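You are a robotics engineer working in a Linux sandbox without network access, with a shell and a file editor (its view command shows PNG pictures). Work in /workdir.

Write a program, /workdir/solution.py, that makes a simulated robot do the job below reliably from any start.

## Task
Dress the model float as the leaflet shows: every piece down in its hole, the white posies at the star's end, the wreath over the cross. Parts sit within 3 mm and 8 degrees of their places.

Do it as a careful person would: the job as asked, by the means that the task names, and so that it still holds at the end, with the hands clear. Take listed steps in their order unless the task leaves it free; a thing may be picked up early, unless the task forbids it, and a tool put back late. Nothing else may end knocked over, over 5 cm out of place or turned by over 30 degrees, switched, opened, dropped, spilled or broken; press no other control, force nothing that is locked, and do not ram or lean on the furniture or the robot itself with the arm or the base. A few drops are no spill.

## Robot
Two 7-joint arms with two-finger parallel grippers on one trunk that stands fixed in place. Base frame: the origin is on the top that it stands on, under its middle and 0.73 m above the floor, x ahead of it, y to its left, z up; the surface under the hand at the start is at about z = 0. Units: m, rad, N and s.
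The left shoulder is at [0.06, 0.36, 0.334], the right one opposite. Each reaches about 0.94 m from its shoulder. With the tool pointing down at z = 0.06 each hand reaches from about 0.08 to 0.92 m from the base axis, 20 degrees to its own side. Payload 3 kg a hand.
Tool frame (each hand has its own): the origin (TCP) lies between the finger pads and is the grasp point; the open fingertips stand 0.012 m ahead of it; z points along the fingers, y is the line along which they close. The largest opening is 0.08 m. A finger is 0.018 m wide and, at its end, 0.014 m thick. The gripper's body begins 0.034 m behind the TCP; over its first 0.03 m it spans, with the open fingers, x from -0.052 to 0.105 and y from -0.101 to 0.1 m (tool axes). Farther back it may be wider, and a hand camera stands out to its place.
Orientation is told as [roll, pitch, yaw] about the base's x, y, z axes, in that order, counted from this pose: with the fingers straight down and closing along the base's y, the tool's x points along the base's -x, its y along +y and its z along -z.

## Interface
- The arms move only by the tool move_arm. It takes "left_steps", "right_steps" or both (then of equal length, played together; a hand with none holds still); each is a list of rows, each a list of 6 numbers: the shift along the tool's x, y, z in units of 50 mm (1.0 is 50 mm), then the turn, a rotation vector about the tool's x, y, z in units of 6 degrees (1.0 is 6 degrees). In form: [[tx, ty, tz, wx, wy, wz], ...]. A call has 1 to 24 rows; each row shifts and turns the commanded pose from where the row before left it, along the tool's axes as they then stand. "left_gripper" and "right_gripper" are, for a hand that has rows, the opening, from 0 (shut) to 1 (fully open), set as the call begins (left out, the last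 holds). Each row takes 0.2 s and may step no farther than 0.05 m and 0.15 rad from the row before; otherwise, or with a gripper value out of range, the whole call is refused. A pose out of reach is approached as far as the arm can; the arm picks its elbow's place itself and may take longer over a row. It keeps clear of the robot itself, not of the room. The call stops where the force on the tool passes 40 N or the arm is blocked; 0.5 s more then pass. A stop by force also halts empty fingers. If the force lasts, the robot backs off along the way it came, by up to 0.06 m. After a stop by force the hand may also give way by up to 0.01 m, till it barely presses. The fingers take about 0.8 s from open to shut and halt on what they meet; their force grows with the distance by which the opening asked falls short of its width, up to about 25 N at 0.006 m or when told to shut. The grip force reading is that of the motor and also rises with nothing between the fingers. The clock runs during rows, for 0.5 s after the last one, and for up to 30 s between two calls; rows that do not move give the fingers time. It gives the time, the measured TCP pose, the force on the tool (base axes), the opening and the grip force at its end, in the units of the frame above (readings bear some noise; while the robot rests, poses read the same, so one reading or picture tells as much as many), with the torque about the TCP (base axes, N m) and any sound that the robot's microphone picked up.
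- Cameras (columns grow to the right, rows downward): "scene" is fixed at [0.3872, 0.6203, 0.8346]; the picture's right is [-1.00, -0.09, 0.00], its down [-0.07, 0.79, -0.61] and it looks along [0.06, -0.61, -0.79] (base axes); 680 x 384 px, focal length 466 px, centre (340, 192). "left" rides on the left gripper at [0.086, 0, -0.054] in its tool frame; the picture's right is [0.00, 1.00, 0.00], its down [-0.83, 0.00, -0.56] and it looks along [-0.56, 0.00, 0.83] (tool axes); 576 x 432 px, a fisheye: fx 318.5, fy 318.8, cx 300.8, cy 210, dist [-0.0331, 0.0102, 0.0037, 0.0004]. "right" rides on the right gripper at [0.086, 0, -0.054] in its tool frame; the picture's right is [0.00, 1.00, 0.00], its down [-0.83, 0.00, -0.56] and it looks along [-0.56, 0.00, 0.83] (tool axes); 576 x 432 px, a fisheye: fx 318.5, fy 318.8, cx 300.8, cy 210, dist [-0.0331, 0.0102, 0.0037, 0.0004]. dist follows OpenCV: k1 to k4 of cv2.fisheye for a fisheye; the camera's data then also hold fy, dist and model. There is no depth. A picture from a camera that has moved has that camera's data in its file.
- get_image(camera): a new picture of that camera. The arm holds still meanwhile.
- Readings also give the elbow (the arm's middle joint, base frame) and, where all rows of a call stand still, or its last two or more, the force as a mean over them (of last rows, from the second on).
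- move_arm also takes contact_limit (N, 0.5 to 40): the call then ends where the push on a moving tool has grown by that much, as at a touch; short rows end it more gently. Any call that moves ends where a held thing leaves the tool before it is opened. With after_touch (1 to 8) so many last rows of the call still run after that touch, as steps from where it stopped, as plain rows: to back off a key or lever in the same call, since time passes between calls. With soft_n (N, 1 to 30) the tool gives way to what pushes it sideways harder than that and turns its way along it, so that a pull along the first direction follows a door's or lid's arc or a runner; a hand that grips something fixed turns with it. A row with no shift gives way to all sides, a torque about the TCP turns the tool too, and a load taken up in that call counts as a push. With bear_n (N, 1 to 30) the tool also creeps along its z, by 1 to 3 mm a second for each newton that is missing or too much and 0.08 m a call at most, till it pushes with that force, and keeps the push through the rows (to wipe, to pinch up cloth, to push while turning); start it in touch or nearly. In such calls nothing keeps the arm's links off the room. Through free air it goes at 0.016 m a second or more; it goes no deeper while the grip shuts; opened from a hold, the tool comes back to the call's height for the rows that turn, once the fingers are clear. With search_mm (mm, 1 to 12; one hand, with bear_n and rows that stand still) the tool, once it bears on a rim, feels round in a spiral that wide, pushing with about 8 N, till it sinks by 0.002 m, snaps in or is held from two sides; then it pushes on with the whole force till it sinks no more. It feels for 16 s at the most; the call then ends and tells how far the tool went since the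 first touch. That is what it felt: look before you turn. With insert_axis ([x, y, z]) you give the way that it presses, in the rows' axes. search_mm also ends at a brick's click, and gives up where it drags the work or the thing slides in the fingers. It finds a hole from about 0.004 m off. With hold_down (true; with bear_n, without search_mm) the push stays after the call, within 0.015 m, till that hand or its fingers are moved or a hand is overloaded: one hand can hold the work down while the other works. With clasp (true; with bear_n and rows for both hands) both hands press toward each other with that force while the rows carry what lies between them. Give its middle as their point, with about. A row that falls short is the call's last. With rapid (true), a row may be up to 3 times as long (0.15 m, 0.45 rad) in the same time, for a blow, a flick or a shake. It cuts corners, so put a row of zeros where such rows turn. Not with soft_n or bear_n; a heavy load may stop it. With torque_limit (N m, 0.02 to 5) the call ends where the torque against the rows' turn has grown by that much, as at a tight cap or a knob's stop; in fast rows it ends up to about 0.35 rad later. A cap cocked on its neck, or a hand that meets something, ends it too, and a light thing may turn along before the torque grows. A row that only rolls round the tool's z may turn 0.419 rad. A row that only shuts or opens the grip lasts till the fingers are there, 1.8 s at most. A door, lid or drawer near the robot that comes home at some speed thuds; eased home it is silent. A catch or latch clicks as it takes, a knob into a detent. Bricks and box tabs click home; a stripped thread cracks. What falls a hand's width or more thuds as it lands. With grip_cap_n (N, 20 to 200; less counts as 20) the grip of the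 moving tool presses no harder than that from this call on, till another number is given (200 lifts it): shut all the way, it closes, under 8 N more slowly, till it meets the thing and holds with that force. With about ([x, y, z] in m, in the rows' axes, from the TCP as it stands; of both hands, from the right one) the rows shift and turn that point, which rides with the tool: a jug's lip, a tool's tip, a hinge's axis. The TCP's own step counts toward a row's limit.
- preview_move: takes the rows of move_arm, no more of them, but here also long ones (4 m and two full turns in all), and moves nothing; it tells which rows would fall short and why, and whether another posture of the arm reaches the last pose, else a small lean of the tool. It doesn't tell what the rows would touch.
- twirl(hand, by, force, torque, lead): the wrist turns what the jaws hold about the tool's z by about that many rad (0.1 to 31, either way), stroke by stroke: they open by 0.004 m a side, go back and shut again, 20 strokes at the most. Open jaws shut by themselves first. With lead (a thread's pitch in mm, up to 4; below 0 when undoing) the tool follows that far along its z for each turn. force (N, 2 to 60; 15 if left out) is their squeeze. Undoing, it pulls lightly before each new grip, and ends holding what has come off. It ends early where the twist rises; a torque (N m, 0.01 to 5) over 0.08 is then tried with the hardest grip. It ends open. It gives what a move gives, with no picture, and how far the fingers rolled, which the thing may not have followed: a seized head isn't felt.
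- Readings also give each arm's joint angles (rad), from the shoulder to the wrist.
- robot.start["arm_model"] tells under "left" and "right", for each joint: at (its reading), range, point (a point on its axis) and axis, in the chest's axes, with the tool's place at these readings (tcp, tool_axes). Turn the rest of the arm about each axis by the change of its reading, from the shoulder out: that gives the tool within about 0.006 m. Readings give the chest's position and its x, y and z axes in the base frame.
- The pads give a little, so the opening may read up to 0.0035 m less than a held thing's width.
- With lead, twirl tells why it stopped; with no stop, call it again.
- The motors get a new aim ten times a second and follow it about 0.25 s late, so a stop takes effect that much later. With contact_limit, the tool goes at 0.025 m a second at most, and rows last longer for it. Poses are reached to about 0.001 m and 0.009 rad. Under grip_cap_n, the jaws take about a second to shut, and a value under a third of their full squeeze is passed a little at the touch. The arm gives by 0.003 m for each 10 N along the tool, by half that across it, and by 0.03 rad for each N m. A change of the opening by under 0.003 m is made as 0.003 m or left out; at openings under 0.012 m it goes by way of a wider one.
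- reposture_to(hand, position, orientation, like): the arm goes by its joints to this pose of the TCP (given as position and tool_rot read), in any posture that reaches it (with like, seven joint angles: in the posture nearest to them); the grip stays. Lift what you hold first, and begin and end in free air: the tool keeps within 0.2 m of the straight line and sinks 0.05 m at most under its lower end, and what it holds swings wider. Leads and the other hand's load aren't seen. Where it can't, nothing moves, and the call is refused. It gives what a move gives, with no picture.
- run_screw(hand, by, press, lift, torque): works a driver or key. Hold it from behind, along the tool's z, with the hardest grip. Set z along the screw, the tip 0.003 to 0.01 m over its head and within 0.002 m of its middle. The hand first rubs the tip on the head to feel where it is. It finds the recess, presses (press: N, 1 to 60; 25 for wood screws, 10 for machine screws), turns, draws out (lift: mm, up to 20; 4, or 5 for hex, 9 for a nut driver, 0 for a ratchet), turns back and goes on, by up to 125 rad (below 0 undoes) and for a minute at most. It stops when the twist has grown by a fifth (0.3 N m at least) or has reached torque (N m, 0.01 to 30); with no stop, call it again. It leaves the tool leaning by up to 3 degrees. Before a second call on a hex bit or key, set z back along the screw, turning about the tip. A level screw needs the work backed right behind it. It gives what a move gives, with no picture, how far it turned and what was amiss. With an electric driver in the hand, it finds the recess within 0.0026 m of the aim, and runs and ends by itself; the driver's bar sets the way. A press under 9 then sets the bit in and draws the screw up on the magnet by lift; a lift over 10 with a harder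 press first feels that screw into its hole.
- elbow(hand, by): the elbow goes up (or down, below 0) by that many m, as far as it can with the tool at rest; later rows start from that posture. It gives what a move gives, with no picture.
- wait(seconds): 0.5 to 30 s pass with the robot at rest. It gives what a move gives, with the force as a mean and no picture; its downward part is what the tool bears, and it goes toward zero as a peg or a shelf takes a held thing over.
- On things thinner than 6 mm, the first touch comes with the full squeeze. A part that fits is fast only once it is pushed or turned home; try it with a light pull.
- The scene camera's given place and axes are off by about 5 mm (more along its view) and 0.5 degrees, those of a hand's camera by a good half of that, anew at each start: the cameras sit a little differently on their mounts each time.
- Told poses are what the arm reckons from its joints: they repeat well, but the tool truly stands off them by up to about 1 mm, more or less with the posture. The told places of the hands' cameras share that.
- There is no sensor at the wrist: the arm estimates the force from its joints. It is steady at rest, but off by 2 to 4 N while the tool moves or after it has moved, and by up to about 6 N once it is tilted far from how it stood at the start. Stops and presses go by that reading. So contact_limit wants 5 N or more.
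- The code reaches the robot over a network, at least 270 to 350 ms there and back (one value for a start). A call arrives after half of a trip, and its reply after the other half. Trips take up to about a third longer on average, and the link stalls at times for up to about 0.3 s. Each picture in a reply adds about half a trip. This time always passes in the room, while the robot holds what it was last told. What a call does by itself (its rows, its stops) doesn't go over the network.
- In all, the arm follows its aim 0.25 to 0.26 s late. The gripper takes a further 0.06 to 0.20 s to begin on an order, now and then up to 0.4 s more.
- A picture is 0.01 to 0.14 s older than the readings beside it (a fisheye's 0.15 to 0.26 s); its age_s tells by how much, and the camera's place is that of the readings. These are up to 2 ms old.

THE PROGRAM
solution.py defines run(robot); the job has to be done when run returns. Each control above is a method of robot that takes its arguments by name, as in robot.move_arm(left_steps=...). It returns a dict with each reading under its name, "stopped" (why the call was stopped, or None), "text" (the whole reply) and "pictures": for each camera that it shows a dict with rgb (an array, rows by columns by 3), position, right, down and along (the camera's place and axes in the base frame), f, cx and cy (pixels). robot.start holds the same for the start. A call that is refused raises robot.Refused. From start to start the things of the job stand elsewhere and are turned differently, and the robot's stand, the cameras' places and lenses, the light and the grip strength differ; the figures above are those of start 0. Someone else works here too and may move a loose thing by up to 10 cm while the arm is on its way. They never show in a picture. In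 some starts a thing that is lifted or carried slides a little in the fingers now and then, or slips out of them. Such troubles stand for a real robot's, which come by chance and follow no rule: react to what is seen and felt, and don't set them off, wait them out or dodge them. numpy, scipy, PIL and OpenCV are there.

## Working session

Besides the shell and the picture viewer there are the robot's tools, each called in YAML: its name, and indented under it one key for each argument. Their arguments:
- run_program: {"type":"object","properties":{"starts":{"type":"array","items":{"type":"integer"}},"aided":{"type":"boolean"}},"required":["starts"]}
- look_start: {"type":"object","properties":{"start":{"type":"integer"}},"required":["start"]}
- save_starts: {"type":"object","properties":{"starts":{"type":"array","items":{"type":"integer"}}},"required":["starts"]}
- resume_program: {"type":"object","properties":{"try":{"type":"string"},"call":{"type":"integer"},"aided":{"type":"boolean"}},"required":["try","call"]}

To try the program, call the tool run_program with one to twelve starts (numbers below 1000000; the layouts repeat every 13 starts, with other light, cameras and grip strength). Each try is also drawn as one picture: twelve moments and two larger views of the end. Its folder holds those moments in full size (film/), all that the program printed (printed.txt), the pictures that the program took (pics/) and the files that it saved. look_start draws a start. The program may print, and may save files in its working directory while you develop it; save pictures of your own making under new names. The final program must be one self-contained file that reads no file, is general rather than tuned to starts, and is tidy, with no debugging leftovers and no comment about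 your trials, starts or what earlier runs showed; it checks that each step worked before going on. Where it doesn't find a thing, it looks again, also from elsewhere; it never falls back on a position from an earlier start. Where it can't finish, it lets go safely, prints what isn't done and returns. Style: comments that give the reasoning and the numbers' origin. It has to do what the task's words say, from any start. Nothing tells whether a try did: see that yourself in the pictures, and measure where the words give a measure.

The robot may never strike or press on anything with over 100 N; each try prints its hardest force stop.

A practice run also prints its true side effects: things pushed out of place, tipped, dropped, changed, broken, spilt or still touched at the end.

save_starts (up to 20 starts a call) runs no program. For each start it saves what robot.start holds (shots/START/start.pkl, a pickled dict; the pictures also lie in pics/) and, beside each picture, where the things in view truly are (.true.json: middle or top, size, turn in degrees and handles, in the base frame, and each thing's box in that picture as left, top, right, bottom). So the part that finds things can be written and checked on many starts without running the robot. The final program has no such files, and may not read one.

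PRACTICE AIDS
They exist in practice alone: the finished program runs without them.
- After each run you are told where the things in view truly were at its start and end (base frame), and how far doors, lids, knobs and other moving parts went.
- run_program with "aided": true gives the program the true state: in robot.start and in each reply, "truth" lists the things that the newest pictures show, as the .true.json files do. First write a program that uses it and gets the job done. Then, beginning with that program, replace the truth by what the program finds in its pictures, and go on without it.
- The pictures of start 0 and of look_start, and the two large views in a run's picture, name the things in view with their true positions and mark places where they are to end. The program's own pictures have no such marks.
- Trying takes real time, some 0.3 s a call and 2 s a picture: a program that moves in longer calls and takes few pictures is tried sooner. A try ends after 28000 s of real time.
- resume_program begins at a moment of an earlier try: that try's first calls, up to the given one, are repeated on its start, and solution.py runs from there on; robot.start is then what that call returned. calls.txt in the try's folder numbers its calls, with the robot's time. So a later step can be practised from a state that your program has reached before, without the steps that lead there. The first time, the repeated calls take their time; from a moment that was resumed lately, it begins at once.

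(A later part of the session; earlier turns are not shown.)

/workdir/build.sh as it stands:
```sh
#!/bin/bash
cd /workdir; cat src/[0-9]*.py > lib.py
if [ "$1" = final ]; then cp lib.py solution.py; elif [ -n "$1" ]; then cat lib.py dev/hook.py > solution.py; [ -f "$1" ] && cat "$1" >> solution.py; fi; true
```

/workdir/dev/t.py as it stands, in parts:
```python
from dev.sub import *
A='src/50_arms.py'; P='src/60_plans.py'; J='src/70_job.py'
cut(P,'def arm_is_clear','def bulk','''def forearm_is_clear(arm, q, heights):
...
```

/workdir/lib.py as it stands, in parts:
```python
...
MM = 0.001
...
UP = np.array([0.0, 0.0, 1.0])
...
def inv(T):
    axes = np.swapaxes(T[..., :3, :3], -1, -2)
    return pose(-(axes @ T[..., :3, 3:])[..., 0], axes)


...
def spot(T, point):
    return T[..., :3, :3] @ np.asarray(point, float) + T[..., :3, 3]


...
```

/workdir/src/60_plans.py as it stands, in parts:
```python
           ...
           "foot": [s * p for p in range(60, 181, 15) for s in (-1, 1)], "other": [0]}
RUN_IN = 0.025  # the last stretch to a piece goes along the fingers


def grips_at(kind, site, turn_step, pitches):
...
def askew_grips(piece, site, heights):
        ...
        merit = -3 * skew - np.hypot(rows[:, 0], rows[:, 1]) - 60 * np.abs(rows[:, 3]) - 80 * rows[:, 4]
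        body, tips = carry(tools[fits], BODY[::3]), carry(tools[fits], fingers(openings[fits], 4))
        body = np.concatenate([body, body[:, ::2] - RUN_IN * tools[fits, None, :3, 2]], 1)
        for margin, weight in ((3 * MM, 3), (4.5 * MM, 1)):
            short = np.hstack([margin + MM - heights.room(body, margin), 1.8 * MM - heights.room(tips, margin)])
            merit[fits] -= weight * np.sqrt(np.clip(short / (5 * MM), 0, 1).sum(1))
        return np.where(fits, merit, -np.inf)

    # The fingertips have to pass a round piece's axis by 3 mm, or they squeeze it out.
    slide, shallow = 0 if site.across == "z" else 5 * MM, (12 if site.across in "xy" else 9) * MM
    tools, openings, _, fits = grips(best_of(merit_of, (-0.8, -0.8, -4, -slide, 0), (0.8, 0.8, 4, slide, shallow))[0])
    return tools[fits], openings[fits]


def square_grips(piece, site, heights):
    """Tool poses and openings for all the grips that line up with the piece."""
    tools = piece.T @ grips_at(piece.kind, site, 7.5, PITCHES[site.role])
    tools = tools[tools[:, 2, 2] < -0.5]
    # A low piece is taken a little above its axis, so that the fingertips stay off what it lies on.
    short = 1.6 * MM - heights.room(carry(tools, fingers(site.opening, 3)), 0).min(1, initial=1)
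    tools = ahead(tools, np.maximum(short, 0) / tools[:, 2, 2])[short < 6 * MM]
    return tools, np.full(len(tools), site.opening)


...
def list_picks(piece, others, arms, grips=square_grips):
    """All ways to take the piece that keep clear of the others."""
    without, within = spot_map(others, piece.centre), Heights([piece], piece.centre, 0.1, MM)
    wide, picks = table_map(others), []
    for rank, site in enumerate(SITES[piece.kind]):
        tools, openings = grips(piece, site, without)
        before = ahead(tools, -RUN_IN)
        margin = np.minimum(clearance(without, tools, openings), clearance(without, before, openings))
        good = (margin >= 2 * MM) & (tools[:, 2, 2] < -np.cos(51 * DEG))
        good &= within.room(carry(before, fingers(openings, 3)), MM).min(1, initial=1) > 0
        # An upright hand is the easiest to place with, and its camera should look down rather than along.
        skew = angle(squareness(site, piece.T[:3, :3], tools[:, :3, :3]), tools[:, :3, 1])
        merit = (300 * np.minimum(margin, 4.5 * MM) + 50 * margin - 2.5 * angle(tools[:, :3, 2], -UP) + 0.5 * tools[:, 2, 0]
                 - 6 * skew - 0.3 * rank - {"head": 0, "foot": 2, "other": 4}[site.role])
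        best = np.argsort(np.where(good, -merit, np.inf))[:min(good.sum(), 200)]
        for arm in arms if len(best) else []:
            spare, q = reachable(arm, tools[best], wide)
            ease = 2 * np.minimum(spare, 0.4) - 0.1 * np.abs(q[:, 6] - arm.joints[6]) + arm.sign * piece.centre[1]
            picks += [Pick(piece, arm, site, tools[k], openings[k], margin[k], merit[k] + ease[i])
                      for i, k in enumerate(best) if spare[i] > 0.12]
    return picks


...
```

```bash
cd /workdir && export OMP_NUM_THREADS=1 OPENBLAS_NUM_THREADS=1 && python - <<'E'
from dev.sub import *
f='src/60_plans.py'
sub(f,"[short < 6 * MM]","[short < SHALLOWEST]")
sub(f,'''RUN_IN = 0.025  # the last stretch to a piece goes along the fingers
''','''RUN_IN = 0.025  # the last stretch to a piece goes along the fingers
SHALLOWEST = 9 * MM  # the fingertips have to pass a round piece's axis by 3 mm, or they squeeze it out
''')
sub(f,'''    # The fingertips have to pass a round piece's axis by 3 mm, or they squeeze it out.
    slide, shallow = 0 if site.across == "z" else 5 * MM, (12 if site.across in "xy" else 9) * MM
''','''    slide, shallow = 0 if site.across == "z" else 5 * MM, 12 * MM if site.across in "xy" else SHALLOWEST
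''')
sub(f,'''        merit = (300 * np.minimum(margin, 4.5 * MM)''','''        shallow = np.maximum(spot(inv(tools) @ piece.T, UP * site.height)[:, 2] - 3 * MM, 0)
        merit = (300 * np.minimum(margin, 4.5 * MM)''')
sub(f,"                 - 6 * skew - 0.3 * rank","                 - 6 * skew - 150 * shallow - 0.3 * rank")
E
./build.sh; python -m dev.sim 5 2>&1 | grep -v handover; ./build.sh dev; python -c "import solution"; rm -rf runs/01[0-5]_*/pics runs/01[0-5]_*/film; cp -r src bak/src_ctx11a
```

```text
start 5
   RESCUE Pick knocker [547. -67.   9.] r foot-2 m2.0 tilt21 pitch118 
   hover failed r foot-2 m2.0 tilt21 pitch118 [548. -67.   9.]
Setback: seen from near by, the knocker can't be got at.
   RESCUE Pick knocker [548. -67.   9.] r foot-2 m2.0 tilt18 pitch115 
The float is dressed.
5 robot t 1073 calls 373 repostures 113 cpu 110
```

run_program:
  starts: [35,25,24,19,26,31]
  aided: true

```text
start 35: the program ran to its end; ended at 2292 s after 1128 calls; force stops 0; side effects: none; picture: runs/018_start35/film.png
truly, at the start (base frame, m): model float middle [0.417, -0.004, 0.054], turned -28.0 degrees; white posy middle [0.717, -0.156, 0.044], turned 135.0 degrees; pink posy middle [0.673, -0.112, 0.044], turned 135.0 degrees; brass knocker middle [0.629, -0.068, 0.029], turned 135.0 degrees; gilt candlestick middle [0.654, -0.305, 0.026], turned -41.0 degrees; gilt candlestick middle [0.73, -0.252, 0.011], turned 48.0 degrees; little taper middle [0.581, -0.116, 0.037], turned 135.0 degrees; little lantern middle [0.621, -0.252, 0.054], turned 135.0 degrees; little lantern middle [0.577, -0.208, 0.054], turned 135.0 degrees; little taper middle [0.533, -0.164, 0.037], turned 135.0 degrees; wooden cross middle [0.529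, -0.256, 0.076], turned 135.0 degrees; yellow wreath middle [0.356, 0.205, 0.027], turned 135.0 degrees; pink posy middle [0.313, 0.249, 0.044], turned 135.0 degrees; white posy middle [0.269, 0.293, 0.044], turned 135.0 degrees; little taper middle [0.308, 0.157, 0.037], turned 135.0 degrees; gilt candlestick middle [0.264, 0.201, 0.034], turned 135.0 degrees
truly, at the end (base frame, m): model float middle [0.417, -0.004, 0.054], turned -28.0 degrees; white posy middle [0.717, -0.155, 0.044], turned 135.0 degrees; pink posy middle [0.673, -0.112, 0.044], turned 135.0 degrees; brass knocker middle [0.357, -0.117, 0.089], turned 151.0 degrees; gilt candlestick middle [0.354, -0.051, 0.122], turned 16.0 degrees; gilt candlestick middle [0.421, 0.075, 0.122], turned 41.0 degrees; little lantern middle [0.621, -0.252, 0.054], turned 135.0 degrees; little lantern middle [0.577, -0.208, 0.054], turned 135.0 degrees; little taper middle [0.533, -0.164, 0.037], turned 135.0 degrees; wooden cross middle [0.529, -0.256, 0.076], turned 135.0 degrees; yellow wreath middle [0.36, 0.204, 0.027], turned 136.0 degrees; pink posy middle [0.315, 0.248, 0.044], turned 136.0 degrees; white posy middle [0.465, -0.509, 0.013], turned 114.0 degrees; little taper middle [0.312, 0.156, 0.037], turned 135.0 degrees; gilt candlestick middle [0.414, -0.083, 0.122], turned 111.0 degrees; gilt candlestick middle [0.125, 0.271, 0.011], turned 55.0 degrees
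[103] Setback: the right hand didn't get to its aim: stopped in row 2 (right hand): the held thing left the tool; the commanded pose is 
[248] Setback: the knocker has slipped out of the fingers.
[498] Setback: the fingers didn't close on the lantern as they should.
[633] Setback: the right hand can't get there from its posture.
[654] Setback: the right hand can't get there from its posture.
[671] Setback: the right hand can't get there from its posture.
[767] Setback: the right hand can't get there from its posture.
[839] Setback: the fingers didn't close on the candlestick as they should.
[948] Setback: the candlestick can't be got at.
[951] Setback: seen from near by, the candlestick can't be got at.
[1092] Setback: the candlestick can't be got at.
[1094] Setback: seen from near by, the candlestick can't be got at.
[1111] Setback: the candlestick can't be got at.
[1128] Setback: the candlestick can't be got at.
ABORTED at 1128 t 2291.5 seated 5

start 25: the program ran to its end; ended at 3003 s after 1689 calls; force stops 0; side effects: none; picture: runs/018_start25/film.png
truly, at the start (base frame, m): model float middle [0.455, 0.01, 0.054], turned -41.0 degrees; white posy middle [0.66, -0.297, 0.013], turned 84.0 degrees; pink posy middle [0.651, -0.383, 0.013], turned 110.0 degrees; brass knocker middle [0.743, -0.083, 0.009], turned 6.0 degrees; gilt candlestick middle [0.669, -0.211, 0.034], turned 133.0 degrees; gilt candlestick middle [0.732, -0.248, 0.026], turned 132.0 degrees; little taper middle [0.585, -0.12, 0.037], turned 133.0 degrees; little lantern middle [0.619, -0.257, 0.054], turned 133.0 degrees; little lantern middle [0.577, -0.212, 0.054], turned 133.0 degrees; little taper middle [0.535, -0.166, 0.037], turned 133.0 degrees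; wooden cross middle [0.527, -0.258, 0.076], turned 133.0 degrees; yellow wreath middle [0.356, 0.205, 0.027], turned 135.0 degrees; pink posy middle [0.313, 0.249, 0.044], turned 135.0 degrees; white posy middle [0.351, 0.313, 0.013], turned -79.0 degrees; little taper middle [0.308, 0.157, 0.037], turned 135.0 degrees; gilt candlestick middle [0.057, 0.185, 0.011], turned -149.0 degrees
truly, at the end (base frame, m): model float middle [0.455, 0.01, 0.054], turned -41.0 degrees; white posy middle [0.488, -0.079, 0.104], turned -141.0 degrees; pink posy middle [0.548, -0.009, 0.104], turned -50.0 degrees; brass knocker middle [0.372, -0.086, 0.089], turned -41.0 degrees; gilt candlestick middle [0.434, -0.066, 0.122], turned 157.0 degrees; gilt candlestick middle [0.383, -0.022, 0.122], turned 168.0 degrees; little taper middle [0.486, -0.48, 0.006], turned 165.0 degrees; little lantern middle [0.435, -0.141, 0.114], turned 150.0 degrees; little lantern middle [0.309, -0.032, 0.114], turned 175.0 degrees; little taper middle [0.477, 0.086, 0.166], turned 154.0 degrees; wooden cross middle [0.533, -0.249, 0.076], turned 134.0 degrees; yellow wreath middle [0.356, 0.205, 0.027], turned 135.0 degrees; pink posy middle [0.423, 0.099, 0.104], turned 117.0 degrees; white posy middle [0.363, 0.03, 0.104], turned 146.0 degrees; little taper middle [0.434, -0.067, 0.166], turned 102.0 degrees; gilt candlestick middle [0.477, 0.086, 0.122], turned 144.0 degrees
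[169] Setback: the fingers didn't close on the knocker as they should.
[302] Setback: the knocker has slipped out of the fingers.
[651] Setback: the board isn't where it was.
[842] Setback: the right hand didn't get to its aim: stopped in row 2 (right hand): the held thing left the tool; the commanded pose is 
[1289] Setback: the taper can't be got at.
[1350] Setback: the right hand didn't get to its aim: stopped (right hand): the held thing left the tool; the commanded pose is now the m
[1438] Setback: the board isn't where it was.
[1509] Setback: the taper can't be got at.
[1567] Setback: the taper can't be got at.
[1583] Setback: the taper can't be got at.
[1597] Setback: the taper can't be got at.
[1611] Setback: seen from near by, the taper can't be got at.
[1673] Setback: the taper can't be got at.
ABORTED at 1689 t 3002.0 seated 17

start 24: the program ran to its end; ended at 3004 s after 1667 calls; force stops 0; side effects: may stick on the floor; picture: runs/018_start24/film.png
truly, at the start (base frame, m): model float middle [0.413, -0.017, 0.054], turned 124.0 degrees; white posy middle [0.715, -0.149, 0.044], turned 136.0 degrees; pink posy middle [0.67, -0.106, 0.044], turned 136.0 degrees; brass knocker middle [0.709, -0.036, 0.009], turned 112.0 degrees; gilt candlestick middle [0.65, -0.311, 0.026], turned 138.0 degrees; gilt candlestick middle [0.609, -0.355, 0.026], turned -13.0 degrees; little taper middle [0.578, -0.113, 0.037], turned 136.0 degrees; little lantern middle [0.621, -0.247, 0.054], turned 136.0 degrees; little lantern middle [0.576, -0.205, 0.054], turned 136.0 degrees; little taper middle [0.531, -0.162, 0.037], turned 136.0 degrees; wooden cross middle [0.529, -0.254, 0.076], turned 136.0 degrees; yellow wreath middle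 [0.347, 0.176, 0.027], turned 134.0 degrees; pink posy middle [0.341, 0.324, 0.013], turned -11.0 degrees; white posy middle [0.26, 0.265, 0.044], turned 134.0 degrees; little taper middle [0.298, 0.129, 0.037], turned 134.0 degrees; gilt candlestick middle [0.255, 0.173, 0.034], turned 134.0 degrees
truly, at the end (base frame, m): model float middle [0.413, -0.017, 0.054], turned 124.0 degrees; white posy middle [0.499, -0.06, 0.104], turned 148.0 degrees; pink posy middle [0.422, -0.112, 0.104], turned 137.0 degrees; brass knocker middle [0.518, 0.055, 0.089], turned 124.0 degrees; gilt candlestick middle [0.454, 0.052, 0.122], turned 176.0 degrees; gilt candlestick middle [0.492, -0.004, 0.122], turned 24.0 degrees; little taper middle [0.493, -0.005, 0.166], turned 141.0 degrees; little lantern middle [0.566, -0.014, 0.114], turned 146.0 degrees; little lantern middle [0.355, -0.157, 0.114], turned 119.0 degrees; little taper middle [0.454, 0.051, 0.166], turned 156.0 degrees; wooden cross middle [0.413, -0.017, 0.185], turned 125.0 degrees; yellow wreath middle [0.413, -0.017, 0.228], turned 119.0 degrees; pink posy middle [0.329, 0.025, 0.104], turned 101.0 degrees; white posy middle [0.405, 0.077, 0.104], turned 108.0 degrees; little taper middle [0.373, -0.086, 0.166], turned 89.0 degrees; gilt candlestick middle [0.374, -0.086, 0.122], turned 85.0 degrees
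[268] Setback: the right hand didn't get to its aim: stopped (right hand): the held thing left the tool; the commanded pose is now the m
[375] Setback: no candlestick is to be seen.
[463] Setback: no candlestick is to be seen.
[566] Setback: no candlestick is to be seen.
[832] Setback: the right hand didn't get to its aim: stopped in row 3 (right hand): the held thing left the tool; the commanded pose is 
[1274] Setback: the candlestick isn't where it was.
[1371] Setback: no candlestick is to be seen.
[1478] Setback: no candlestick is to be seen.
[1569] Setback: no candlestick is to be seen.
ABORTED at 1667 t 3003.0 seated 18

start 19: the program ran to its end; ended at 1503 s after 973 calls; force stops 0; side effects: none; picture: runs/018_start19/film.png
truly, at the start (base frame, m): model float middle [0.429, 0.018, 0.054], turned 138.0 degrees; white posy middle [0.717, -0.156, 0.044], turned 135.0 degrees; pink posy middle [0.704, -0.24, 0.013], turned -17.0 degrees; brass knocker middle [0.575, -0.025, 0.009], turned 28.0 degrees; gilt candlestick middle [0.647, -0.329, 0.026], turned 178.0 degrees; gilt candlestick middle [0.625, -0.16, 0.034], turned 135.0 degrees; little taper middle [0.581, -0.116, 0.037], turned 135.0 degrees; little lantern middle [0.621, -0.252, 0.054], turned 135.0 degrees; little lantern middle [0.577, -0.208, 0.054], turned 135.0 degrees; little taper middle [0.533, -0.164, 0.037], turned 135.0 degrees; wooden cross middle [0.529, -0.256, 0.076], turned 135.0 degrees; yellow wreath middle [0.353, 0.212, 0.027], turned 137.0 degrees; pink posy middle [0.364, 0.316, 0.013], turned -36.0 degrees; white posy middle [0.3, 0.072, 0.027], turned 147.0 degrees; little taper middle [0.307, 0.162, 0.037], turned 137.0 degrees; gilt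 candlestick middle [0.261, 0.204, 0.034], turned 137.0 degrees
truly, at the end (base frame, m): model float middle [0.429, 0.017, 0.054], turned 138.0 degrees; white posy middle [0.522, -0.005, 0.104], turned 156.0 degrees; pink posy middle [0.337, 0.037, 0.104], turned -38.0 degrees; brass knocker middle [0.513, 0.112, 0.089], turned 139.0 degrees; gilt candlestick middle [0.503, 0.048, 0.122], turned -155.0 degrees; gilt candlestick middle [0.451, 0.094, 0.122], turned 157.0 degrees; little taper middle [0.503, 0.048, 0.166], turned 140.0 degrees; little lantern middle [0.576, 0.057, 0.114], turned 160.0 degrees; little lantern middle [0.451, 0.167, 0.114], turned 178.0 degrees; little taper middle [0.356, -0.015, 0.166], turned 132.0 degrees; wooden cross middle [0.429, 0.016, 0.185], turned 139.0 degrees; yellow wreath middle [0.428, 0.016, 0.228], turned 128.0 degrees; pink posy middle [0.461, -0.072, 0.104], turned 63.0 degrees; white posy middle [0.397, 0.106, 0.104], turned 112.0 degrees; little taper middle [0.407, -0.06, 0.166], turned 75.0 degrees; gilt candlestick middle [0.407, -0.06, 0.122], turned 99.0 degrees
[244] Setback: the hands met.
[707] Setback: the lantern doesn't go into its place.
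[727] Setback: the lantern doesn't go into its place.
[823] Setback: the board isn't where it was.
[973] The float is dressed.
[973] END cpu 214 rss 300 MB t 1502

start 26: the program ran to its end; ended at 1323 s after 835 calls; force stops 0; side effects: none; picture: runs/018_start26/film.png
truly, at the start (base frame, m): model float middle [0.446, -0.024, 0.054], turned 136.0 degrees; white posy middle [0.717, -0.156, 0.044], turned 135.0 degrees; pink posy middle [0.661, -0.347, 0.013], turned 97.0 degrees; brass knocker middle [0.629, -0.068, 0.029], turned 135.0 degrees; gilt candlestick middle [0.669, -0.204, 0.034], turned 135.0 degrees; gilt candlestick middle [0.777, -0.211, 0.026], turned 21.0 degrees; little taper middle [0.581, -0.116, 0.037], turned 135.0 degrees; little lantern middle [0.621, -0.252, 0.054], turned 135.0 degrees; little lantern middle [0.577, -0.208, 0.054], turned 135.0 degrees; little taper middle [0.533, -0.164, 0.037], turned 135.0 degrees; wooden cross middle [0.529, -0.256, 0.076], turned 135.0 degrees; yellow wreath middle [0.334, 0.187, 0.027], turned 132.0 degrees; pink posy middle [0.292, 0.233, 0.044], turned 132.0 degrees; white posy middle [0.25, 0.279, 0.044], turned 132.0 degrees; little taper middle [0.283, 0.142, 0.037], turned 132.0 degrees; gilt candlestick middle [0.242, 0.188, 0.034], turned 132.0 degrees
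truly, at the end (base frame, m): model float middle [0.446, -0.024, 0.054], turned 136.0 degrees; white posy middle [0.538, -0.049, 0.104], turned 144.0 degrees; pink posy middle [0.355, 0.001, 0.104], turned 79.0 degrees; brass knocker middle [0.535, 0.067, 0.089], turned 136.0 degrees; gilt candlestick middle [0.472, 0.051, 0.122], turned 168.0 degrees; gilt candlestick middle [0.521, 0.004, 0.122], turned 33.0 degrees; little taper middle [0.42, -0.099, 0.166], turned 175.0 degrees; little lantern middle [0.594, 0.009, 0.114], turned 166.0 degrees; little lantern middle [0.475, 0.124, 0.114], turned 169.0 degrees; little taper middle [0.371, -0.053, 0.166], turned 81.0 degrees; wooden cross middle [0.446, -0.024, 0.185], turned 136.0 degrees; yellow wreath middle [0.447, -0.024, 0.228], turned 96.0 degrees; pink posy middle [0.474, -0.115, 0.104], turned 98.0 degrees; white posy middle [0.419, 0.067, 0.104], turned 99.0 degrees; little taper middle [0.472, 0.051, 0.166], turned 109.0 degrees; gilt candlestick middle [0.42, -0.099, 0.122], turned 86.0 degrees
[835] The float is dressed.
[835] END cpu 196 rss 278 MB t 1322

start 31: the program ran to its end; ended at 1814 s after 1108 calls; force stops 0; side effects: none; picture: runs/018_start31/film.png
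truly, at the start (base frame, m): model float middle [0.384, -0.036, 0.054], turned 130.0 degrees; white posy middle [0.658, -0.312, 0.013], turned 96.0 degrees; pink posy middle [0.787, -0.203, 0.013], turned -69.0 degrees; brass knocker middle [0.548, -0.065, 0.009], turned -148.0 degrees; gilt candlestick middle [0.669, -0.204, 0.034], turned 135.0 degrees; gilt candlestick middle [0.579, -0.38, 0.026], turned -125.0 degrees; little taper middle [0.581, -0.116, 0.037], turned 135.0 degrees; little lantern middle [0.621, -0.252, 0.054], turned 135.0 degrees; little lantern middle [0.577, -0.208, 0.054], turned 135.0 degrees; little taper middle [0.533, -0.164, 0.037], turned 135.0 degrees; wooden cross middle [0.529, -0.256, 0.076], turned 135.0 degrees; yellow wreath middle [0.354, 0.201, 0.027], turned 136.0 degrees; pink posy middle [0.309, 0.244, 0.044], turned 136.0 degrees; white posy middle [0.265, 0.287, 0.044], turned 136.0 degrees; little taper middle [0.307, 0.152, 0.037], turned 136.0 degrees; gilt candlestick middle [0.262, 0.195, 0.034], turned 136.0 degrees
truly, at the end (base frame, m): model float middle [0.384, -0.036, 0.054], turned 130.0 degrees; white posy middle [0.366, 0.056, 0.104], turned -16.0 degrees; pink posy middle [0.295, -0.004, 0.104], turned 144.0 degrees; brass knocker middle [0.48, 0.046, 0.089], turned 130.0 degrees; gilt candlestick middle [0.417, 0.036, 0.122], turned 169.0 degrees; gilt candlestick middle [0.461, -0.017, 0.122], turned -86.0 degrees; little taper middle [0.461, -0.017, 0.166], turned 144.0 degrees; little lantern middle [0.534, -0.018, 0.114], turned 166.0 degrees; little lantern middle [0.427, 0.108, 0.114], turned 175.0 degrees; little taper middle [0.417, 0.035, 0.166], turned 161.0 degrees; wooden cross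 middle [0.383, -0.037, 0.185], turned 130.0 degrees; yellow wreath middle [0.384, -0.038, 0.228], turned 114.0 degrees; pink posy middle [0.402, -0.13, 0.104], turned 98.0 degrees; white posy middle [0.473, -0.07, 0.104], turned 82.0 degrees; little taper middle [0.307, -0.058, 0.166], turned 116.0 degrees; gilt candlestick middle [0.351, -0.109, 0.122], turned 100.0 degrees
[91] Setback: seen from near by, the knocker can't be got at.
[99] Setback: the knocker isn't where it was.
[183] Setback: seen from near by, the knocker can't be got at.
[186] Setback: seen from near by, the knocker can't be got at.
[267] Setback: seen from near by, the knocker can't be got at.
[268] Setback: seen from near by, the knocker can't be got at.
[307] Setback: seen from near by, the knocker can't be got at.
[777] Setback: the fingers didn't close on the lantern as they should.
[890] Setback: the lantern isn't where the right hand should hold it.
[1108] The float is dressed.
[1108] END cpu 305 rss 279 MB t 1814
```

```bash
cd /workdir; for r in 018_start24 018_start25 018_start35; do echo == $r; grep -n "left the tool\|slipped" runs/$r/log.txt | grep -v PRINT | cut -c1-200; done; echo; grep -n "PRINT" runs/018_start24/log.txt | cut -c1-100 | head -12
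```

```text
== 018_start24
480:    [268] t500 r repo n0 [557.2 -39.6 247.5] q [ 0.1  0.4  0.3  1.9  0.8  1.3 -0.9] F [-3.  0.  2.] w0.0 stopped (right hand): the held thing left the tool  
1308:    [832] t1506 r move n4 [ 576.7 -204.4  200.7] q [ 0.3  0.2  0.   2.2 -0.   0.7 -0.1] F [-1. -1.  3.] w0.0 stopped in row 3 (right hand): the held thing left the tool  
== 018_start25
424:    [301] t621 r move n6 [749.  -89.8  39.2] q [ 0.4  1.   0.   1.3 -0.1  0.8 -1. ] F [ 1. -0. -1.] w0.0 stopped in row 5 (right hand): the held thing left the tool  
1282:    [842] t1599 r move n4 [ 617.5 -256.7  178. ] q [ 0.1  0.3  0.1  2.1 -0.   0.7 -2.5] F [-0. -0. -0.] w0.0 stopped in row 2 (right hand): the held thing left the tool  
2059:    [1350] t2470 r repo n0 [ 554.3 -378.7  253. ] q [-0.2  0.   0.1  2.2  0.   1.1 -2.8] F [-1.  1. -1.] w0.0 stopped (right hand): the held thing left the tool  
== 018_start35
159:    [103] t210 r move n2 [629.9 -67.5 132.9] q [ 0.3  0.5  0.2  1.9 -0.1  0.8 -1.8] F [ 2.  0. -1.] w0.0 stopped in row 2 (right hand): the held thing left the tool  
365:    [247] t483 r move n6 [630.9 -68.2  73.2] q [ 0.4  0.6  0.1  1.9 -0.1  0.6 -1.8] F [1. 0. 1.] w0.0 stopped in row 6 (right hand): the held thing left the tool  

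481:PRINT Setback: the right hand didn't get to its aim: stopped (right hand): the held thing left t
614:PRINT Setback: no candlestick is to be seen.
730:PRINT Setback: no candlestick is to be seen.
862:PRINT Setback: no candlestick is to be seen.
1309:PRINT Setback: the right hand didn't get to its aim: stopped in row 3 (right hand): the held th
2030:PRINT Setback: the candlestick isn't where it was.
2155:PRINT Setback: no candlestick is to be seen.
2287:PRINT Setback: no candlestick is to be seen.
2418:PRINT Setback: no candlestick is to be seen.
```

View /workdir/runs/018_start24/film.png

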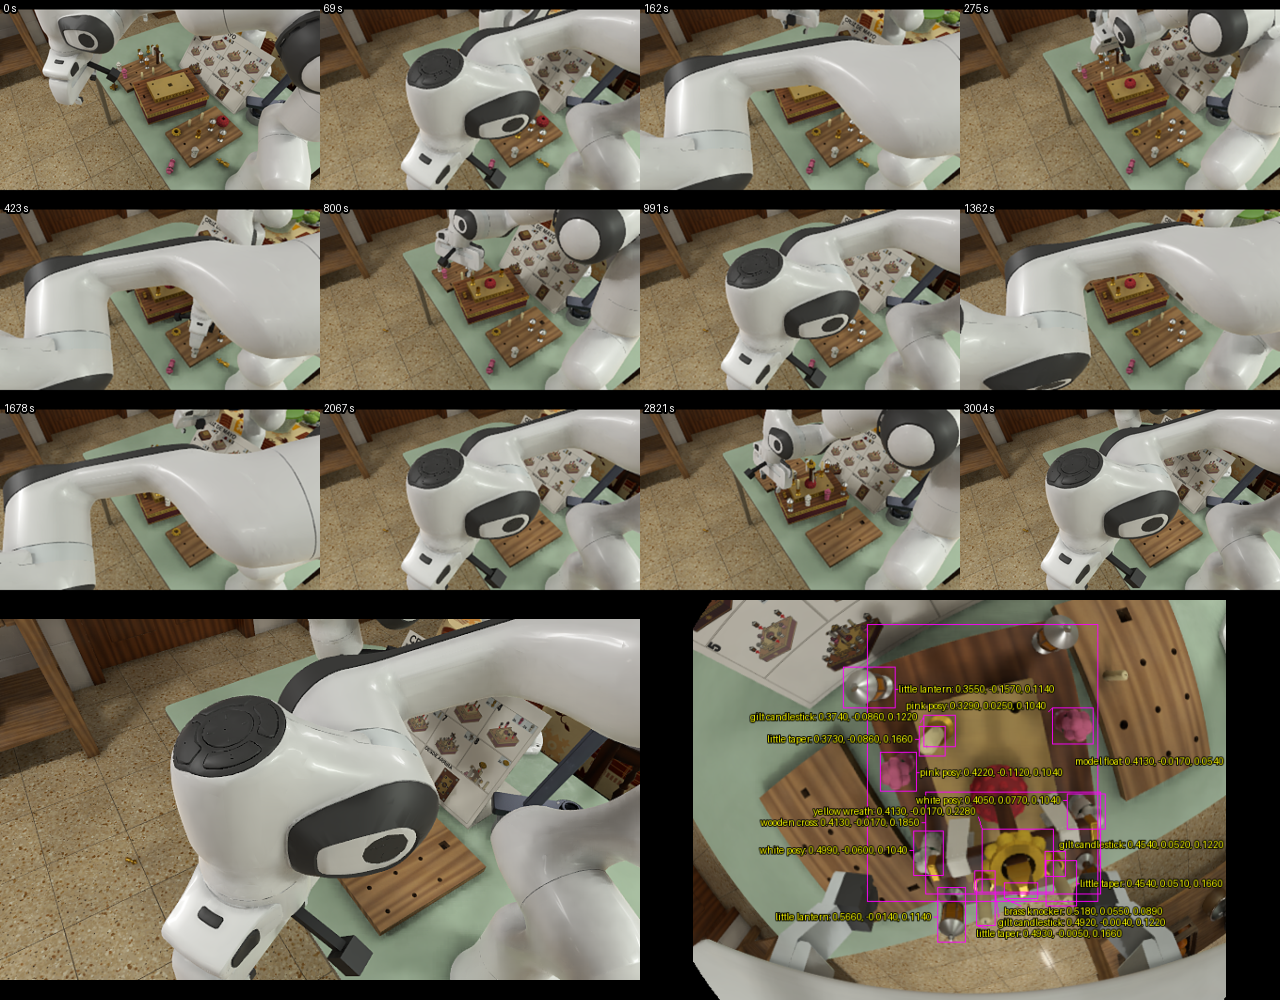

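```bash
cd /workdir && grep -n "^> \(take\|push\|lay\|hand\|choose_clear\)\|PRINT\|scene float\|PREVIEW\|REFUSED\|RESCUE" runs/018_start35/log.txt | cut -c1-215 | head -60
```

```text
128:  scene float [419.  -3.] -27.5 boards 2 seated 0 missing {} odd ['lantern[119. 206.  15.]FREE', 'candlestick[130. 264.  11.]', 'candlestick[ 731. -252.   11.]'] cpu 25
130:> take <knocker [630. -68.  28.] right head23 m9.0 tilt0 op19 sk0 ptilt0> 
160:PRINT Setback: the right hand didn't get to its aim: stopped in row 2 (right hand): the held thing left the tool; the commanded pose is now the measured one.
276:  scene float [420.  -3.] -29.0 boards 2 seated 0 missing {} odd ['lantern[119. 207.  15.]FREE', 'candlestick[131. 264.  11.]', 'candlestick[ 730. -252.   11.]'] cpu 22
278:> take <mound [169. 104.  29.] right head14 m9.0 tilt0 op61 sk0 ptilt0> 
341:> take <knocker [630. -68.  28.] right head23 m9.0 tilt0 op19 sk0 ptilt0> 
367:PRINT Setback: the knocker has slipped out of the fingers.
474:  scene float [420.  -3.] -29.0 boards 2 seated 1 missing {} odd ['lantern[123. 205.  18.]FREE', 'candlestick[130. 264.  11.]', 'candlestick[ 730. -252.   11.]'] cpu 22
476:> take <knocker [631. -67.  28.] left head23 m9.0 tilt0 op19 sk0 ptilt0> 
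537:> take <candlestick [ 654. -305.   26.] right head31 m9.0 tilt0 op25 sk0 ptilt0> 
596:> take <candlestick [266. 203.  34.] right head31 m9.0 tilt0 op25 sk0 ptilt0> 
668:> take <candlestick [ 730. -252.   11.] right foot2 m9.0 tilt5 op30 sk0 ptilt94> 
689:> hand_over right  
745:> choose_clearing candlestick[131. 264.  11.]
747:> take <lantern [123. 205.  18.] right foot2 m4.5 tilt25 op53 sk34 ptilt98> 
781:PRINT Setback: the fingers didn't close on the lantern as they should.
860:  scene float [419.  -5.] -30.4 boards 2 seated 5 missing {} odd ['candlestick[129. 266.  11.]', 'lantern[ 90. 212.  16.]FREE'] cpu 17
863:> choose_clearing candlestick[129. 266.  11.]
865:> take <lantern [221. 150.  53.] right head50 m9.0 tilt20 op35 sk0 ptilt0> 
897:> lay_down right
908:    [593] REFUSED right reposture_to [-0.   0.2  0.   2.2 -0.4  1.1 -0.6] [-0.6  0.5  0.3  2.3  1.   0.9 -3.2] the right arm's order was refused: it found no way there; nothing moved
930:> choose_clearing candlestick[129. 266.  11.]
932:> take <lantern [ 90. 212.  16.] right head50 m3.0 tilt31 op45 sk19 ptilt94> 
955:    [633] PREVIEW right hand would fall short: row 4 (row 4: the arm would meet the robot's body; short by 0.005 m and 0.0 rad; no clear posture reaches the last pose from here; it does with the tool turned by [
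956:PRINT Setback: the right hand can't get there from its posture.
959:> choose_clearing candlestick[129. 266.  11.]
961:> take <lantern [ 89. 212.  15.] right head50 m3.0 tilt20 op42 sk21 ptilt91> 
986:    [654] PREVIEW right hand would fall short: row 4 (row 4: the arm would meet the robot's body; short by 0.007 m and 0.0 rad; no clear posture reaches the last pose from here; it does with the tool turned by [
987:PRINT Setback: the right hand can't get there from its posture.
990:> choose_clearing candlestick[129. 266.  11.]
992:> take <lantern [ 89. 212.  15.] right head50 m4.5 tilt18 op43 sk24 ptilt91> 
1014:    [671] PREVIEW right hand would fall short: row 4 (row 4: the arm would meet the robot's body; short by 0.008 m and 0.0 rad; no clear posture reaches the last pose from here; it does with the tool turned by 
1015:PRINT Setback: the right hand can't get there from its posture.
1096:  scene float [418.  -4.] -27.6 boards 2 seated 5 missing {} odd ['candlestick[129. 266.  11.]', 'lantern[ 91. 212.  15.]FREE', 'lantern[ 672. -404.   16.]FREE'] cpu 17
1099:> choose_clearing candlestick[129. 266.  11.]
1101:> take <lantern [ 91. 212.  15.] right foot23 m3.0 tilt34 op46 sk26 ptilt91> 
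1128:    [767] PREVIEW right hand would fall short: row 4 (row 4: the arm would meet the robot's body; short by 0.004 m and 0.0 rad; no clear posture reaches the last pose from here; it does with the tool turned by 
1129:PRINT Setback: the right hand can't get there from its posture.
1132:> choose_clearing candlestick[129. 265.  11.]
1134:> take <lantern [ 89. 212.  15.] right foot23 m3.0 tilt37 op48 sk26 ptilt90> 
1168:> lay_down right
1199:> take <candlestick [129. 266.  11.] right foot-4 m3.0 tilt20 op30 sk0 ptilt94> 
1218:PRINT Setback: the fingers didn't close on the candlestick as they should.
1315:  scene float [417.  -2.] -28.0 boards 2 seated 5 missing {} odd ['candlestick[126. 271.  11.]', 'lantern[ 532. -440.   17.]FREE', 'lantern[ 669. -403.   16.]FREE'] cpu 20
1318:> choose_clearing candlestick[126. 271.  11.]
1340:PRINT Setback: the candlestick can't be got at.
1342:> take <candlestick [126. 272.  11.] right foot-4 m2.0 tilt23 op31 sk4 ptilt94> 
1349:PRINT Setback: seen from near by, the candlestick can't be got at.
1434:  scene float [419.  -4.] -28.9 boards 2 seated 5 missing {} odd ['candlestick[126. 271.  11.]', 'lantern[ 671. -403.   17.]FREE', 'lantern[ 530. -441.   21.]FREE'] cpu 17
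1437:> choose_clearing candlestick[126. 271.  11.]
1439:> take <white posy [272. 291.  43.] right head45 m9.0 tilt20 op36 sk0 ptilt0> 
1468:> lay_down right
1502:> choose_clearing candlestick[126. 271.  11.]
1521:PRINT Setback: the candlestick can't be got at.
1523:> take <candlestick [126. 271.  11.] right foot-4 m2.0 tilt24 op33 sk5 ptilt94> 
1529:PRINT Setback: seen from near by, the candlestick can't be got at.
1532:> choose_clearing candlestick[126. 271.  11.]
1555:PRINT Setback: the candlestick can't be got at.
1558:> choose_clearing candlestick[126. 271.  11.]
1581:PRINT Setback: the candlestick can't be got at.
```

```bash
cd /workdir && grep -n "^> \(take\|push\|lay\|hand\|choose_clear\)\|PRINT\|scene float\|PREVIEW\|REFUSED\|RESCUE" runs/018_start25/log.txt | cut -c1-190 | awk -F: '$1>900' | head -56
```

```text
924:> take <pink posy [312. 250.  43.] right head45 m9.0 tilt0 op36 sk0 ptilt0> 
989:> take <pink posy [ 652. -383.   12.] right head45 m9.0 tilt35 op36 sk0 ptilt85> 
996:PRINT Setback: the board isn't where it was.
1082:  scene float [455.  10.] -40.4 boards 2 seated 7 missing {} odd ['lantern[119. 204.  15.]FREE', 'white posy[ 660. -297.   12.]', 'white posy[349. 313.  12.]', 'pink posy[ 651. -383.   
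1084:> take <white posy [349. 313.  12.] left head45 m9.0 tilt35 op36 sk0 ptilt85> 
1137:> take <pink posy [ 651. -383.   12.] right head45 m9.0 tilt35 op36 sk0 ptilt85> 
1194:> take <white posy [ 660. -297.   12.] right head45 m9.0 tilt35 op36 sk0 ptilt85> 
1253:> take <lantern [ 620. -257.   54.] right head50 m9.0 tilt0 op35 sk0 ptilt0> 
1281:> lay_down right
1283:PRINT Setback: the right hand didn't get to its aim: stopped in row 2 (right hand): the held thing left the tool; the commanded pose is now the measured one.
1338:  scene float [455.  10.] -42.6 boards 2 seated 10 missing {} odd ['lantern[119. 205.  16.]FREE'] cpu 11
1340:> take <lantern [ 577. -212.   54.] right head50 m6.0 tilt0 op35 sk0 ptilt0> 
1402:> take <lantern [ 621. -257.   53.] right head50 m9.0 tilt0 op35 sk0 ptilt0> 
1460:> take <lantern [214. 154.  54.] right head50 m9.0 tilt0 op35 sk0 ptilt0> 
1525:> push <PUSH lantern [119. 205.  16.] right by [-75. -49.   0.] z35 op0 merit3.8>
1583:> take <lantern [ 58. 180.  15.] right foot23 m6.0 tilt16 op31 sk0 ptilt93> 
1604:> hand_over right  
1662:> take <taper [ 586. -115.   36.] right head34 m9.0 tilt0 op19 sk0 ptilt0> 
1687:> lay_down right
1716:> take <taper [ 535. -165.   36.] right head34 m4.5 tilt0 op19 sk0 ptilt0> 
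1738:> lay_down right
1763:> take <taper [261. 109.  36.] right head34 m9.0 tilt0 op19 sk0 ptilt0> 
1821:> take <taper [308. 158.  36.] right head34 m9.0 tilt0 op19 sk0 ptilt0> 
1875:> take <taper [ 703. -306.    6.] right foot0 m9.0 tilt2 op19 sk0 ptilt90> 
1893:> hand_over right  
1899:> hand_over right  
1954:> choose_clearing taper[ 484. -416.    6.]
1970:PRINT Setback: the taper can't be got at.
1972:> take <taper [ 484. -415.   10.] right foot0 m9.0 tilt14 op19 sk0 ptilt96> 
2000:> lay_down right
2027:> take <taper [ 531. -440.    6.] right foot0 m9.0 tilt2 op19 sk0 ptilt90> 
2056:> hand_over right  
2060:PRINT Setback: the right hand didn't get to its aim: stopped (right hand): the held thing left the tool; the commanded pose is now the measured one.
2111:  scene float [456.  10.] -40.4 boards 2 seated 17 missing {} odd ['taper[ 554. -354.    6.]'] cpu 11
2113:> take <taper [ 554. -354.    6.] right head34 m4.5 tilt0 op26 sk21 ptilt90> 
2136:> lay_down right
2161:PRINT Setback: the board isn't where it was.
2213:  scene float [453.  10.] -40.8 boards 2 seated 17 missing {} odd ['taper[ 486. -479.    6.]'] cpu 12
2216:> choose_clearing taper[ 486. -479.    6.]
2232:PRINT Setback: the taper can't be got at.
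2278:  scene float [455.  12.] -39.8 boards 2 seated 17 missing {} odd ['taper[ 486. -481.    6.]'] cpu 12
2281:> choose_clearing taper[ 486. -481.    6.]
2296:PRINT Setback: the taper can't be got at.
2299:> choose_clearing taper[ 486. -480.    6.]
2315:PRINT Setback: the taper can't be got at.
2318:> choose_clearing taper[ 486. -479.    6.]
2333:PRINT Setback: the taper can't be got at.
2335:> take <taper [ 487. -480.    9.] right foot0 m9.0 tilt6 op19 sk0 ptilt84> 
2349:PRINT Setback: seen from near by, the taper can't be got at.
2396:  scene float [454.  12.] -40.0 boards 2 seated 17 missing {} odd ['taper[ 486. -481.    6.]'] cpu 11
2399:> choose_clearing taper[ 486. -481.    6.]
2414:PRINT Setback: the taper can't be got at.
2417:> choose_clearing taper[ 486. -480.    6.]
```

```bash
cd /workdir && p(){ sed -n "$2p" runs/$1/log.txt | cut -c1-175; echo ...; }; p 018_start25 '1676,1687'; p 018_start25 '1730,1738'; p 018_start25 '1272,1282'; p 018_start25 '990,996';  p 018_start25 '2146,2161'; grep -n -B7 "PRINT Setback: the board" runs/018_start19/log.txt | cut -c1-175
```

```text
      fit confirm float n168 s0.50 w0.50 d[-0.2  1.5  0. ] r[ 0.   0.  -0.7] true-err [1.  0.2 0. ]
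      fit confirm board n118 s0.76 w0.75 d[-0.1  0.3 -0. ] r[-0.  0. -0.] 
      fit measure cross n296 s0.50 w0.50 d[ 0.6 -1.1 -0. ] r[-0.  0.  0.] true-err [ 0.3 -0.7 -0. ]
      fit measure taper n84 s0.74 w0.75 d[-0.2 -0.2  0. ] r[ 0.  -0.   0.7] true-err [-0.1  0.1 -1.3]
      fit measure taper n55 s0.73 w0.77 d[-0.1  0.9  0. ] r[-0.  -0.   2.2] true-err [ 0.2  1.1 -1.3]
    [1113] t2087 r move n4 cont=6 [ 585.5 -118.8   54. ] q [ 0.3  0.6  0.1  2.1 -0.1  0.5 -1.2] F [1. 2. 0.] w19.2   
    [1114] t2089 r move n1 grip=0.0 [ 585.5 -118.9   54.1] q [ 0.3  0.6  0.1  2.1 -0.1  0.5 -1.2] F [1. 1. 0.] w11.9   
    [1115] t2091 r move n6 [ 585.2 -119.    83.9] q [ 0.3  0.5  0.1  2.1 -0.1  0.5 -1.2] F [-0.  0. -1.] w11.9   
    [1116] look right v304
      fit find_load taper n75 s0.38 w0.39 d[-0.1  2.3  0.1] r[-0.1  0.4 -0. ] true-err [ 0.1  3.4 -1.4]
      load taper [ 0.1 -0.  34.1] [-0.01  0.   -1.  ] s0.38
> lay_down right
...
      fit measure cross n735 s0.50 w0.48 d[ 0.3  1.7 -0. ] r[0.  0.  0.5] true-err [ 0.3 -0.1 -0. ]
      fit measure taper n54 s0.72 w0.75 d[0.6 1.4 0. ] r[ 0.  -0.  -5.8] true-err [ 0.3 -0.7 -1.3]
    [1150] t2148 r move n5 cont=6 [ 535.5 -166.4   54.7] q [ 0.2  0.4  0.2  2.3 -0.2  0.4 -1.4] F [ 0.  1. -1.] w18.9   
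    [1151] t2149 r move n1 grip=0.0 [ 535.5 -166.3   54.5] q [ 0.2  0.4  0.2  2.3 -0.2  0.4 -1.4] F [ 0.  1. -1.] w11.9   
    [1152] t2151 r move n6 [ 535.2 -166.5   84.4] q [ 0.1  0.4  0.2  2.3 -0.2  0.5 -1.4] F [ 1.  1. -1.] w11.9   
    [1153] look right v311
      fit find_load taper n73 s0.28 w0.37 d[-0.6  1.   0. ] r[ 0.3 -0.9 -0.1] true-err [-0.3  0.2 -1.3]
      load taper [ 0.   0.  34.5] [ 0.01 -0.   -1.  ] s0.28
> lay_down right
...
      fit measure taper n55 s0.74 w0.75 d[-1.1  2.9  0. ] r[-0.  -0.   1.5] true-err [-1.7  3.1 -1.3]
      fit measure lantern n267 s0.53 w0.52 d[-0.4  0.8 -2.3] r[-0.1 -0.  -0.1] true-err [-0.9  0.8  0.5]
      fit measure lantern n202 s0.53 w0.53 d[-0.2  0.2 -0. ] r[0.  0.  0.4] true-err [-0.8  0.1 -0.5]
    [836] t1591 r move n4 cont=6 [ 618.4 -257.2   70.5] q [ 0.1  0.5  0.1  2.1 -0.1  0.5 -2.5] F [1. 1. 1.] w34.8   
    [837] t1593 r move n1 grip=0.0 [ 618.4 -257.2   70.6] q [ 0.1  0.5  0.1  2.1 -0.1  0.5 -2.5] F [ 0.  1. -0.] w25.9   
    [838] t1595 r move n5 [ 619.3 -257.4  105.3] q [ 0.1  0.4  0.1  2.2 -0.1  0.6 -2.5] F [-8. -0. 23.] w12.2   
    [839] look right v239
      fit find_load lantern n212 s0.27 w0.27 d[ 3.1 -0.7 -0. ] r[ 0.2 -0.2 -0.3] 
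      load lantern [-0.   0.  50.6] [-0.01 -0.   -1.  ] s0.27
> lay_down right
    [842] t1599 r move n4 [ 617.5 -256.7  178. ] q [ 0.1  0.3  0.1  2.1 -0.   0.7 -2.5] F [-0. -0. -0.] w0.0 stopped in row 2 (right hand): the held thing left the tool  
...
    [647] t1251 r move n1 [423.1  98.5 212.1] q [ 0.7  0.3  0.2  2.1 -0.1  0.8 -0.7] F [-1.  0. -2.] w40.8   
    [648] t1255 r repo n0 [ 639.9 -399.7  212.5] q [-0.3  0.2  0.1  2.2  0.7  0.6  1.5] F [-0.  1. -0.] w40.8   
    [650] t1256 r move n2 grip=1.0 [ 641.  -399.   152.5] q [-0.3  0.3  0.2  2.2  0.7  0.5  1.4] F [1. 1. 0.] w79.9   
    [651] look right v188
      fit confirm float n21 s0.86 w0.88 d[-0.9  1.1  0. ] r[-0.  -0.  -0.3] true-err [-0.1  0.7  0. ]
      fit confirm board n63 s0.71 w0.72 d[-6.8  5.5 -0. ] r[-0.  -0.  -0.3] 
PRINT Setback: the board isn't where it was.
...
    [1423] t2591 r move n2 cont=6 [ 497.  -460.3   19.5] q [ 0.1  0.5 -0.3  2.4  0.5  0.5  1.2] F [-1.  1. -1.] w10.5   
    [1424] t2592 r move n1 grip=0.31 [ 496.9 -460.2   19.4] q [ 0.1  0.5 -0.3  2.4  0.5  0.5  1.2] F [-1.  1. -0.] w24.3   
    [1425] t2594 r move n7 [ 498.  -460.3   59.6] q [ 0.2  0.4 -0.4  2.4  0.4  0.6  1.3] F [-0.  2. -1.] w24.3   
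> search [ 490. -480.    9.] 
    [1427] t2597 r move n6 [ 497.  -461.3  289.7] q [ 0.2 -0.2 -0.4  2.3  0.   1.2  1.6] F [-0.  0.  0.] w24.3   
    [1428] t2600 r repo n0 [ 491.2 -513.2  289.3] q [-0.4 -0.1 -0.1  2.2  0.5  1.3  0.8] F [1. 2. 1.] w24.3   
    [1430] t2602 r move n3 grip=1.0 [ 491.  -512.7  178.1] q [-0.4  0.1 -0.1  2.3  0.6  1.1  0.7] F [-0.  0.  0.] w79.9   
    [1431] look right v382
    [1433] t2606 r move n12 grip=1.0 [ 515.5 -500.3  177.4] q [-0.4  0.3 -0.   2.1  0.2  1.3  0.2] F [-1.  2.  0.] w79.9   
    [1434] look right v383
    [1436] t2608 r move n3 [ 515.2 -500.6  277.9] q [-0.3  0.2 -0.   2.   0.2  1.5  0.3] F [-1.  1. -0.] w79.9   
    [1437] t2611 r repo n0 [ 444.7 -519.7  291.6] q [-0.3 -0.3 -0.   2.5 -0.2  1.1 -0.9] F [ 0.  0. -1.] w79.9   
    [1438] look right v384
      fit confirm float n45 s0.50 w0.57 d[-1.7  1.3  0. ] r[0.  0.  0.1] true-err [-1.1  1.3  0. ]
      fit confirm board n136 s0.83 w0.84 d[ 4.7 10.   0. ] r[ 0.  -0.   1.4] 
PRINT Setback: the board isn't where it was.
...
1406-      fit confirm board n74 s0.65 w0.66 d[ 0.6 -1.7 -0. ] r[0.  0.  1.3] 
1407-    [822] t1275 r move n7 [405.6 -63.6 216. ] q [ 0.6 -0.1  0.1  2.6  0.1  0.6 -0.6] F [ 2. -0.  1.] w11.5   
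1408-    [823] look right v212
1409-      fit find_load taper n69 s0.80 w0.78 d[-0.3  0.1  0. ] r[0.1 0.2 1.3] true-err [ 0.6  3.5 -1.3]
1410-      load taper [-0.2  0.3 34.3] [-0.12  0.   -0.99] s0.80
1411-      fit confirm float n259 s0.73 w0.73 d[ 0.3 -0.2  0. ] r[-0.  -0.  -0.1] true-err [ 0.2 -0.4  0. ]
1412-      fit confirm board n48 s0.88 w0.87 d[ 5.6 -5.8 -0. ] r[-0.  -0.  -0.1] 
1413:PRINT Setback: the board isn't where it was.
```

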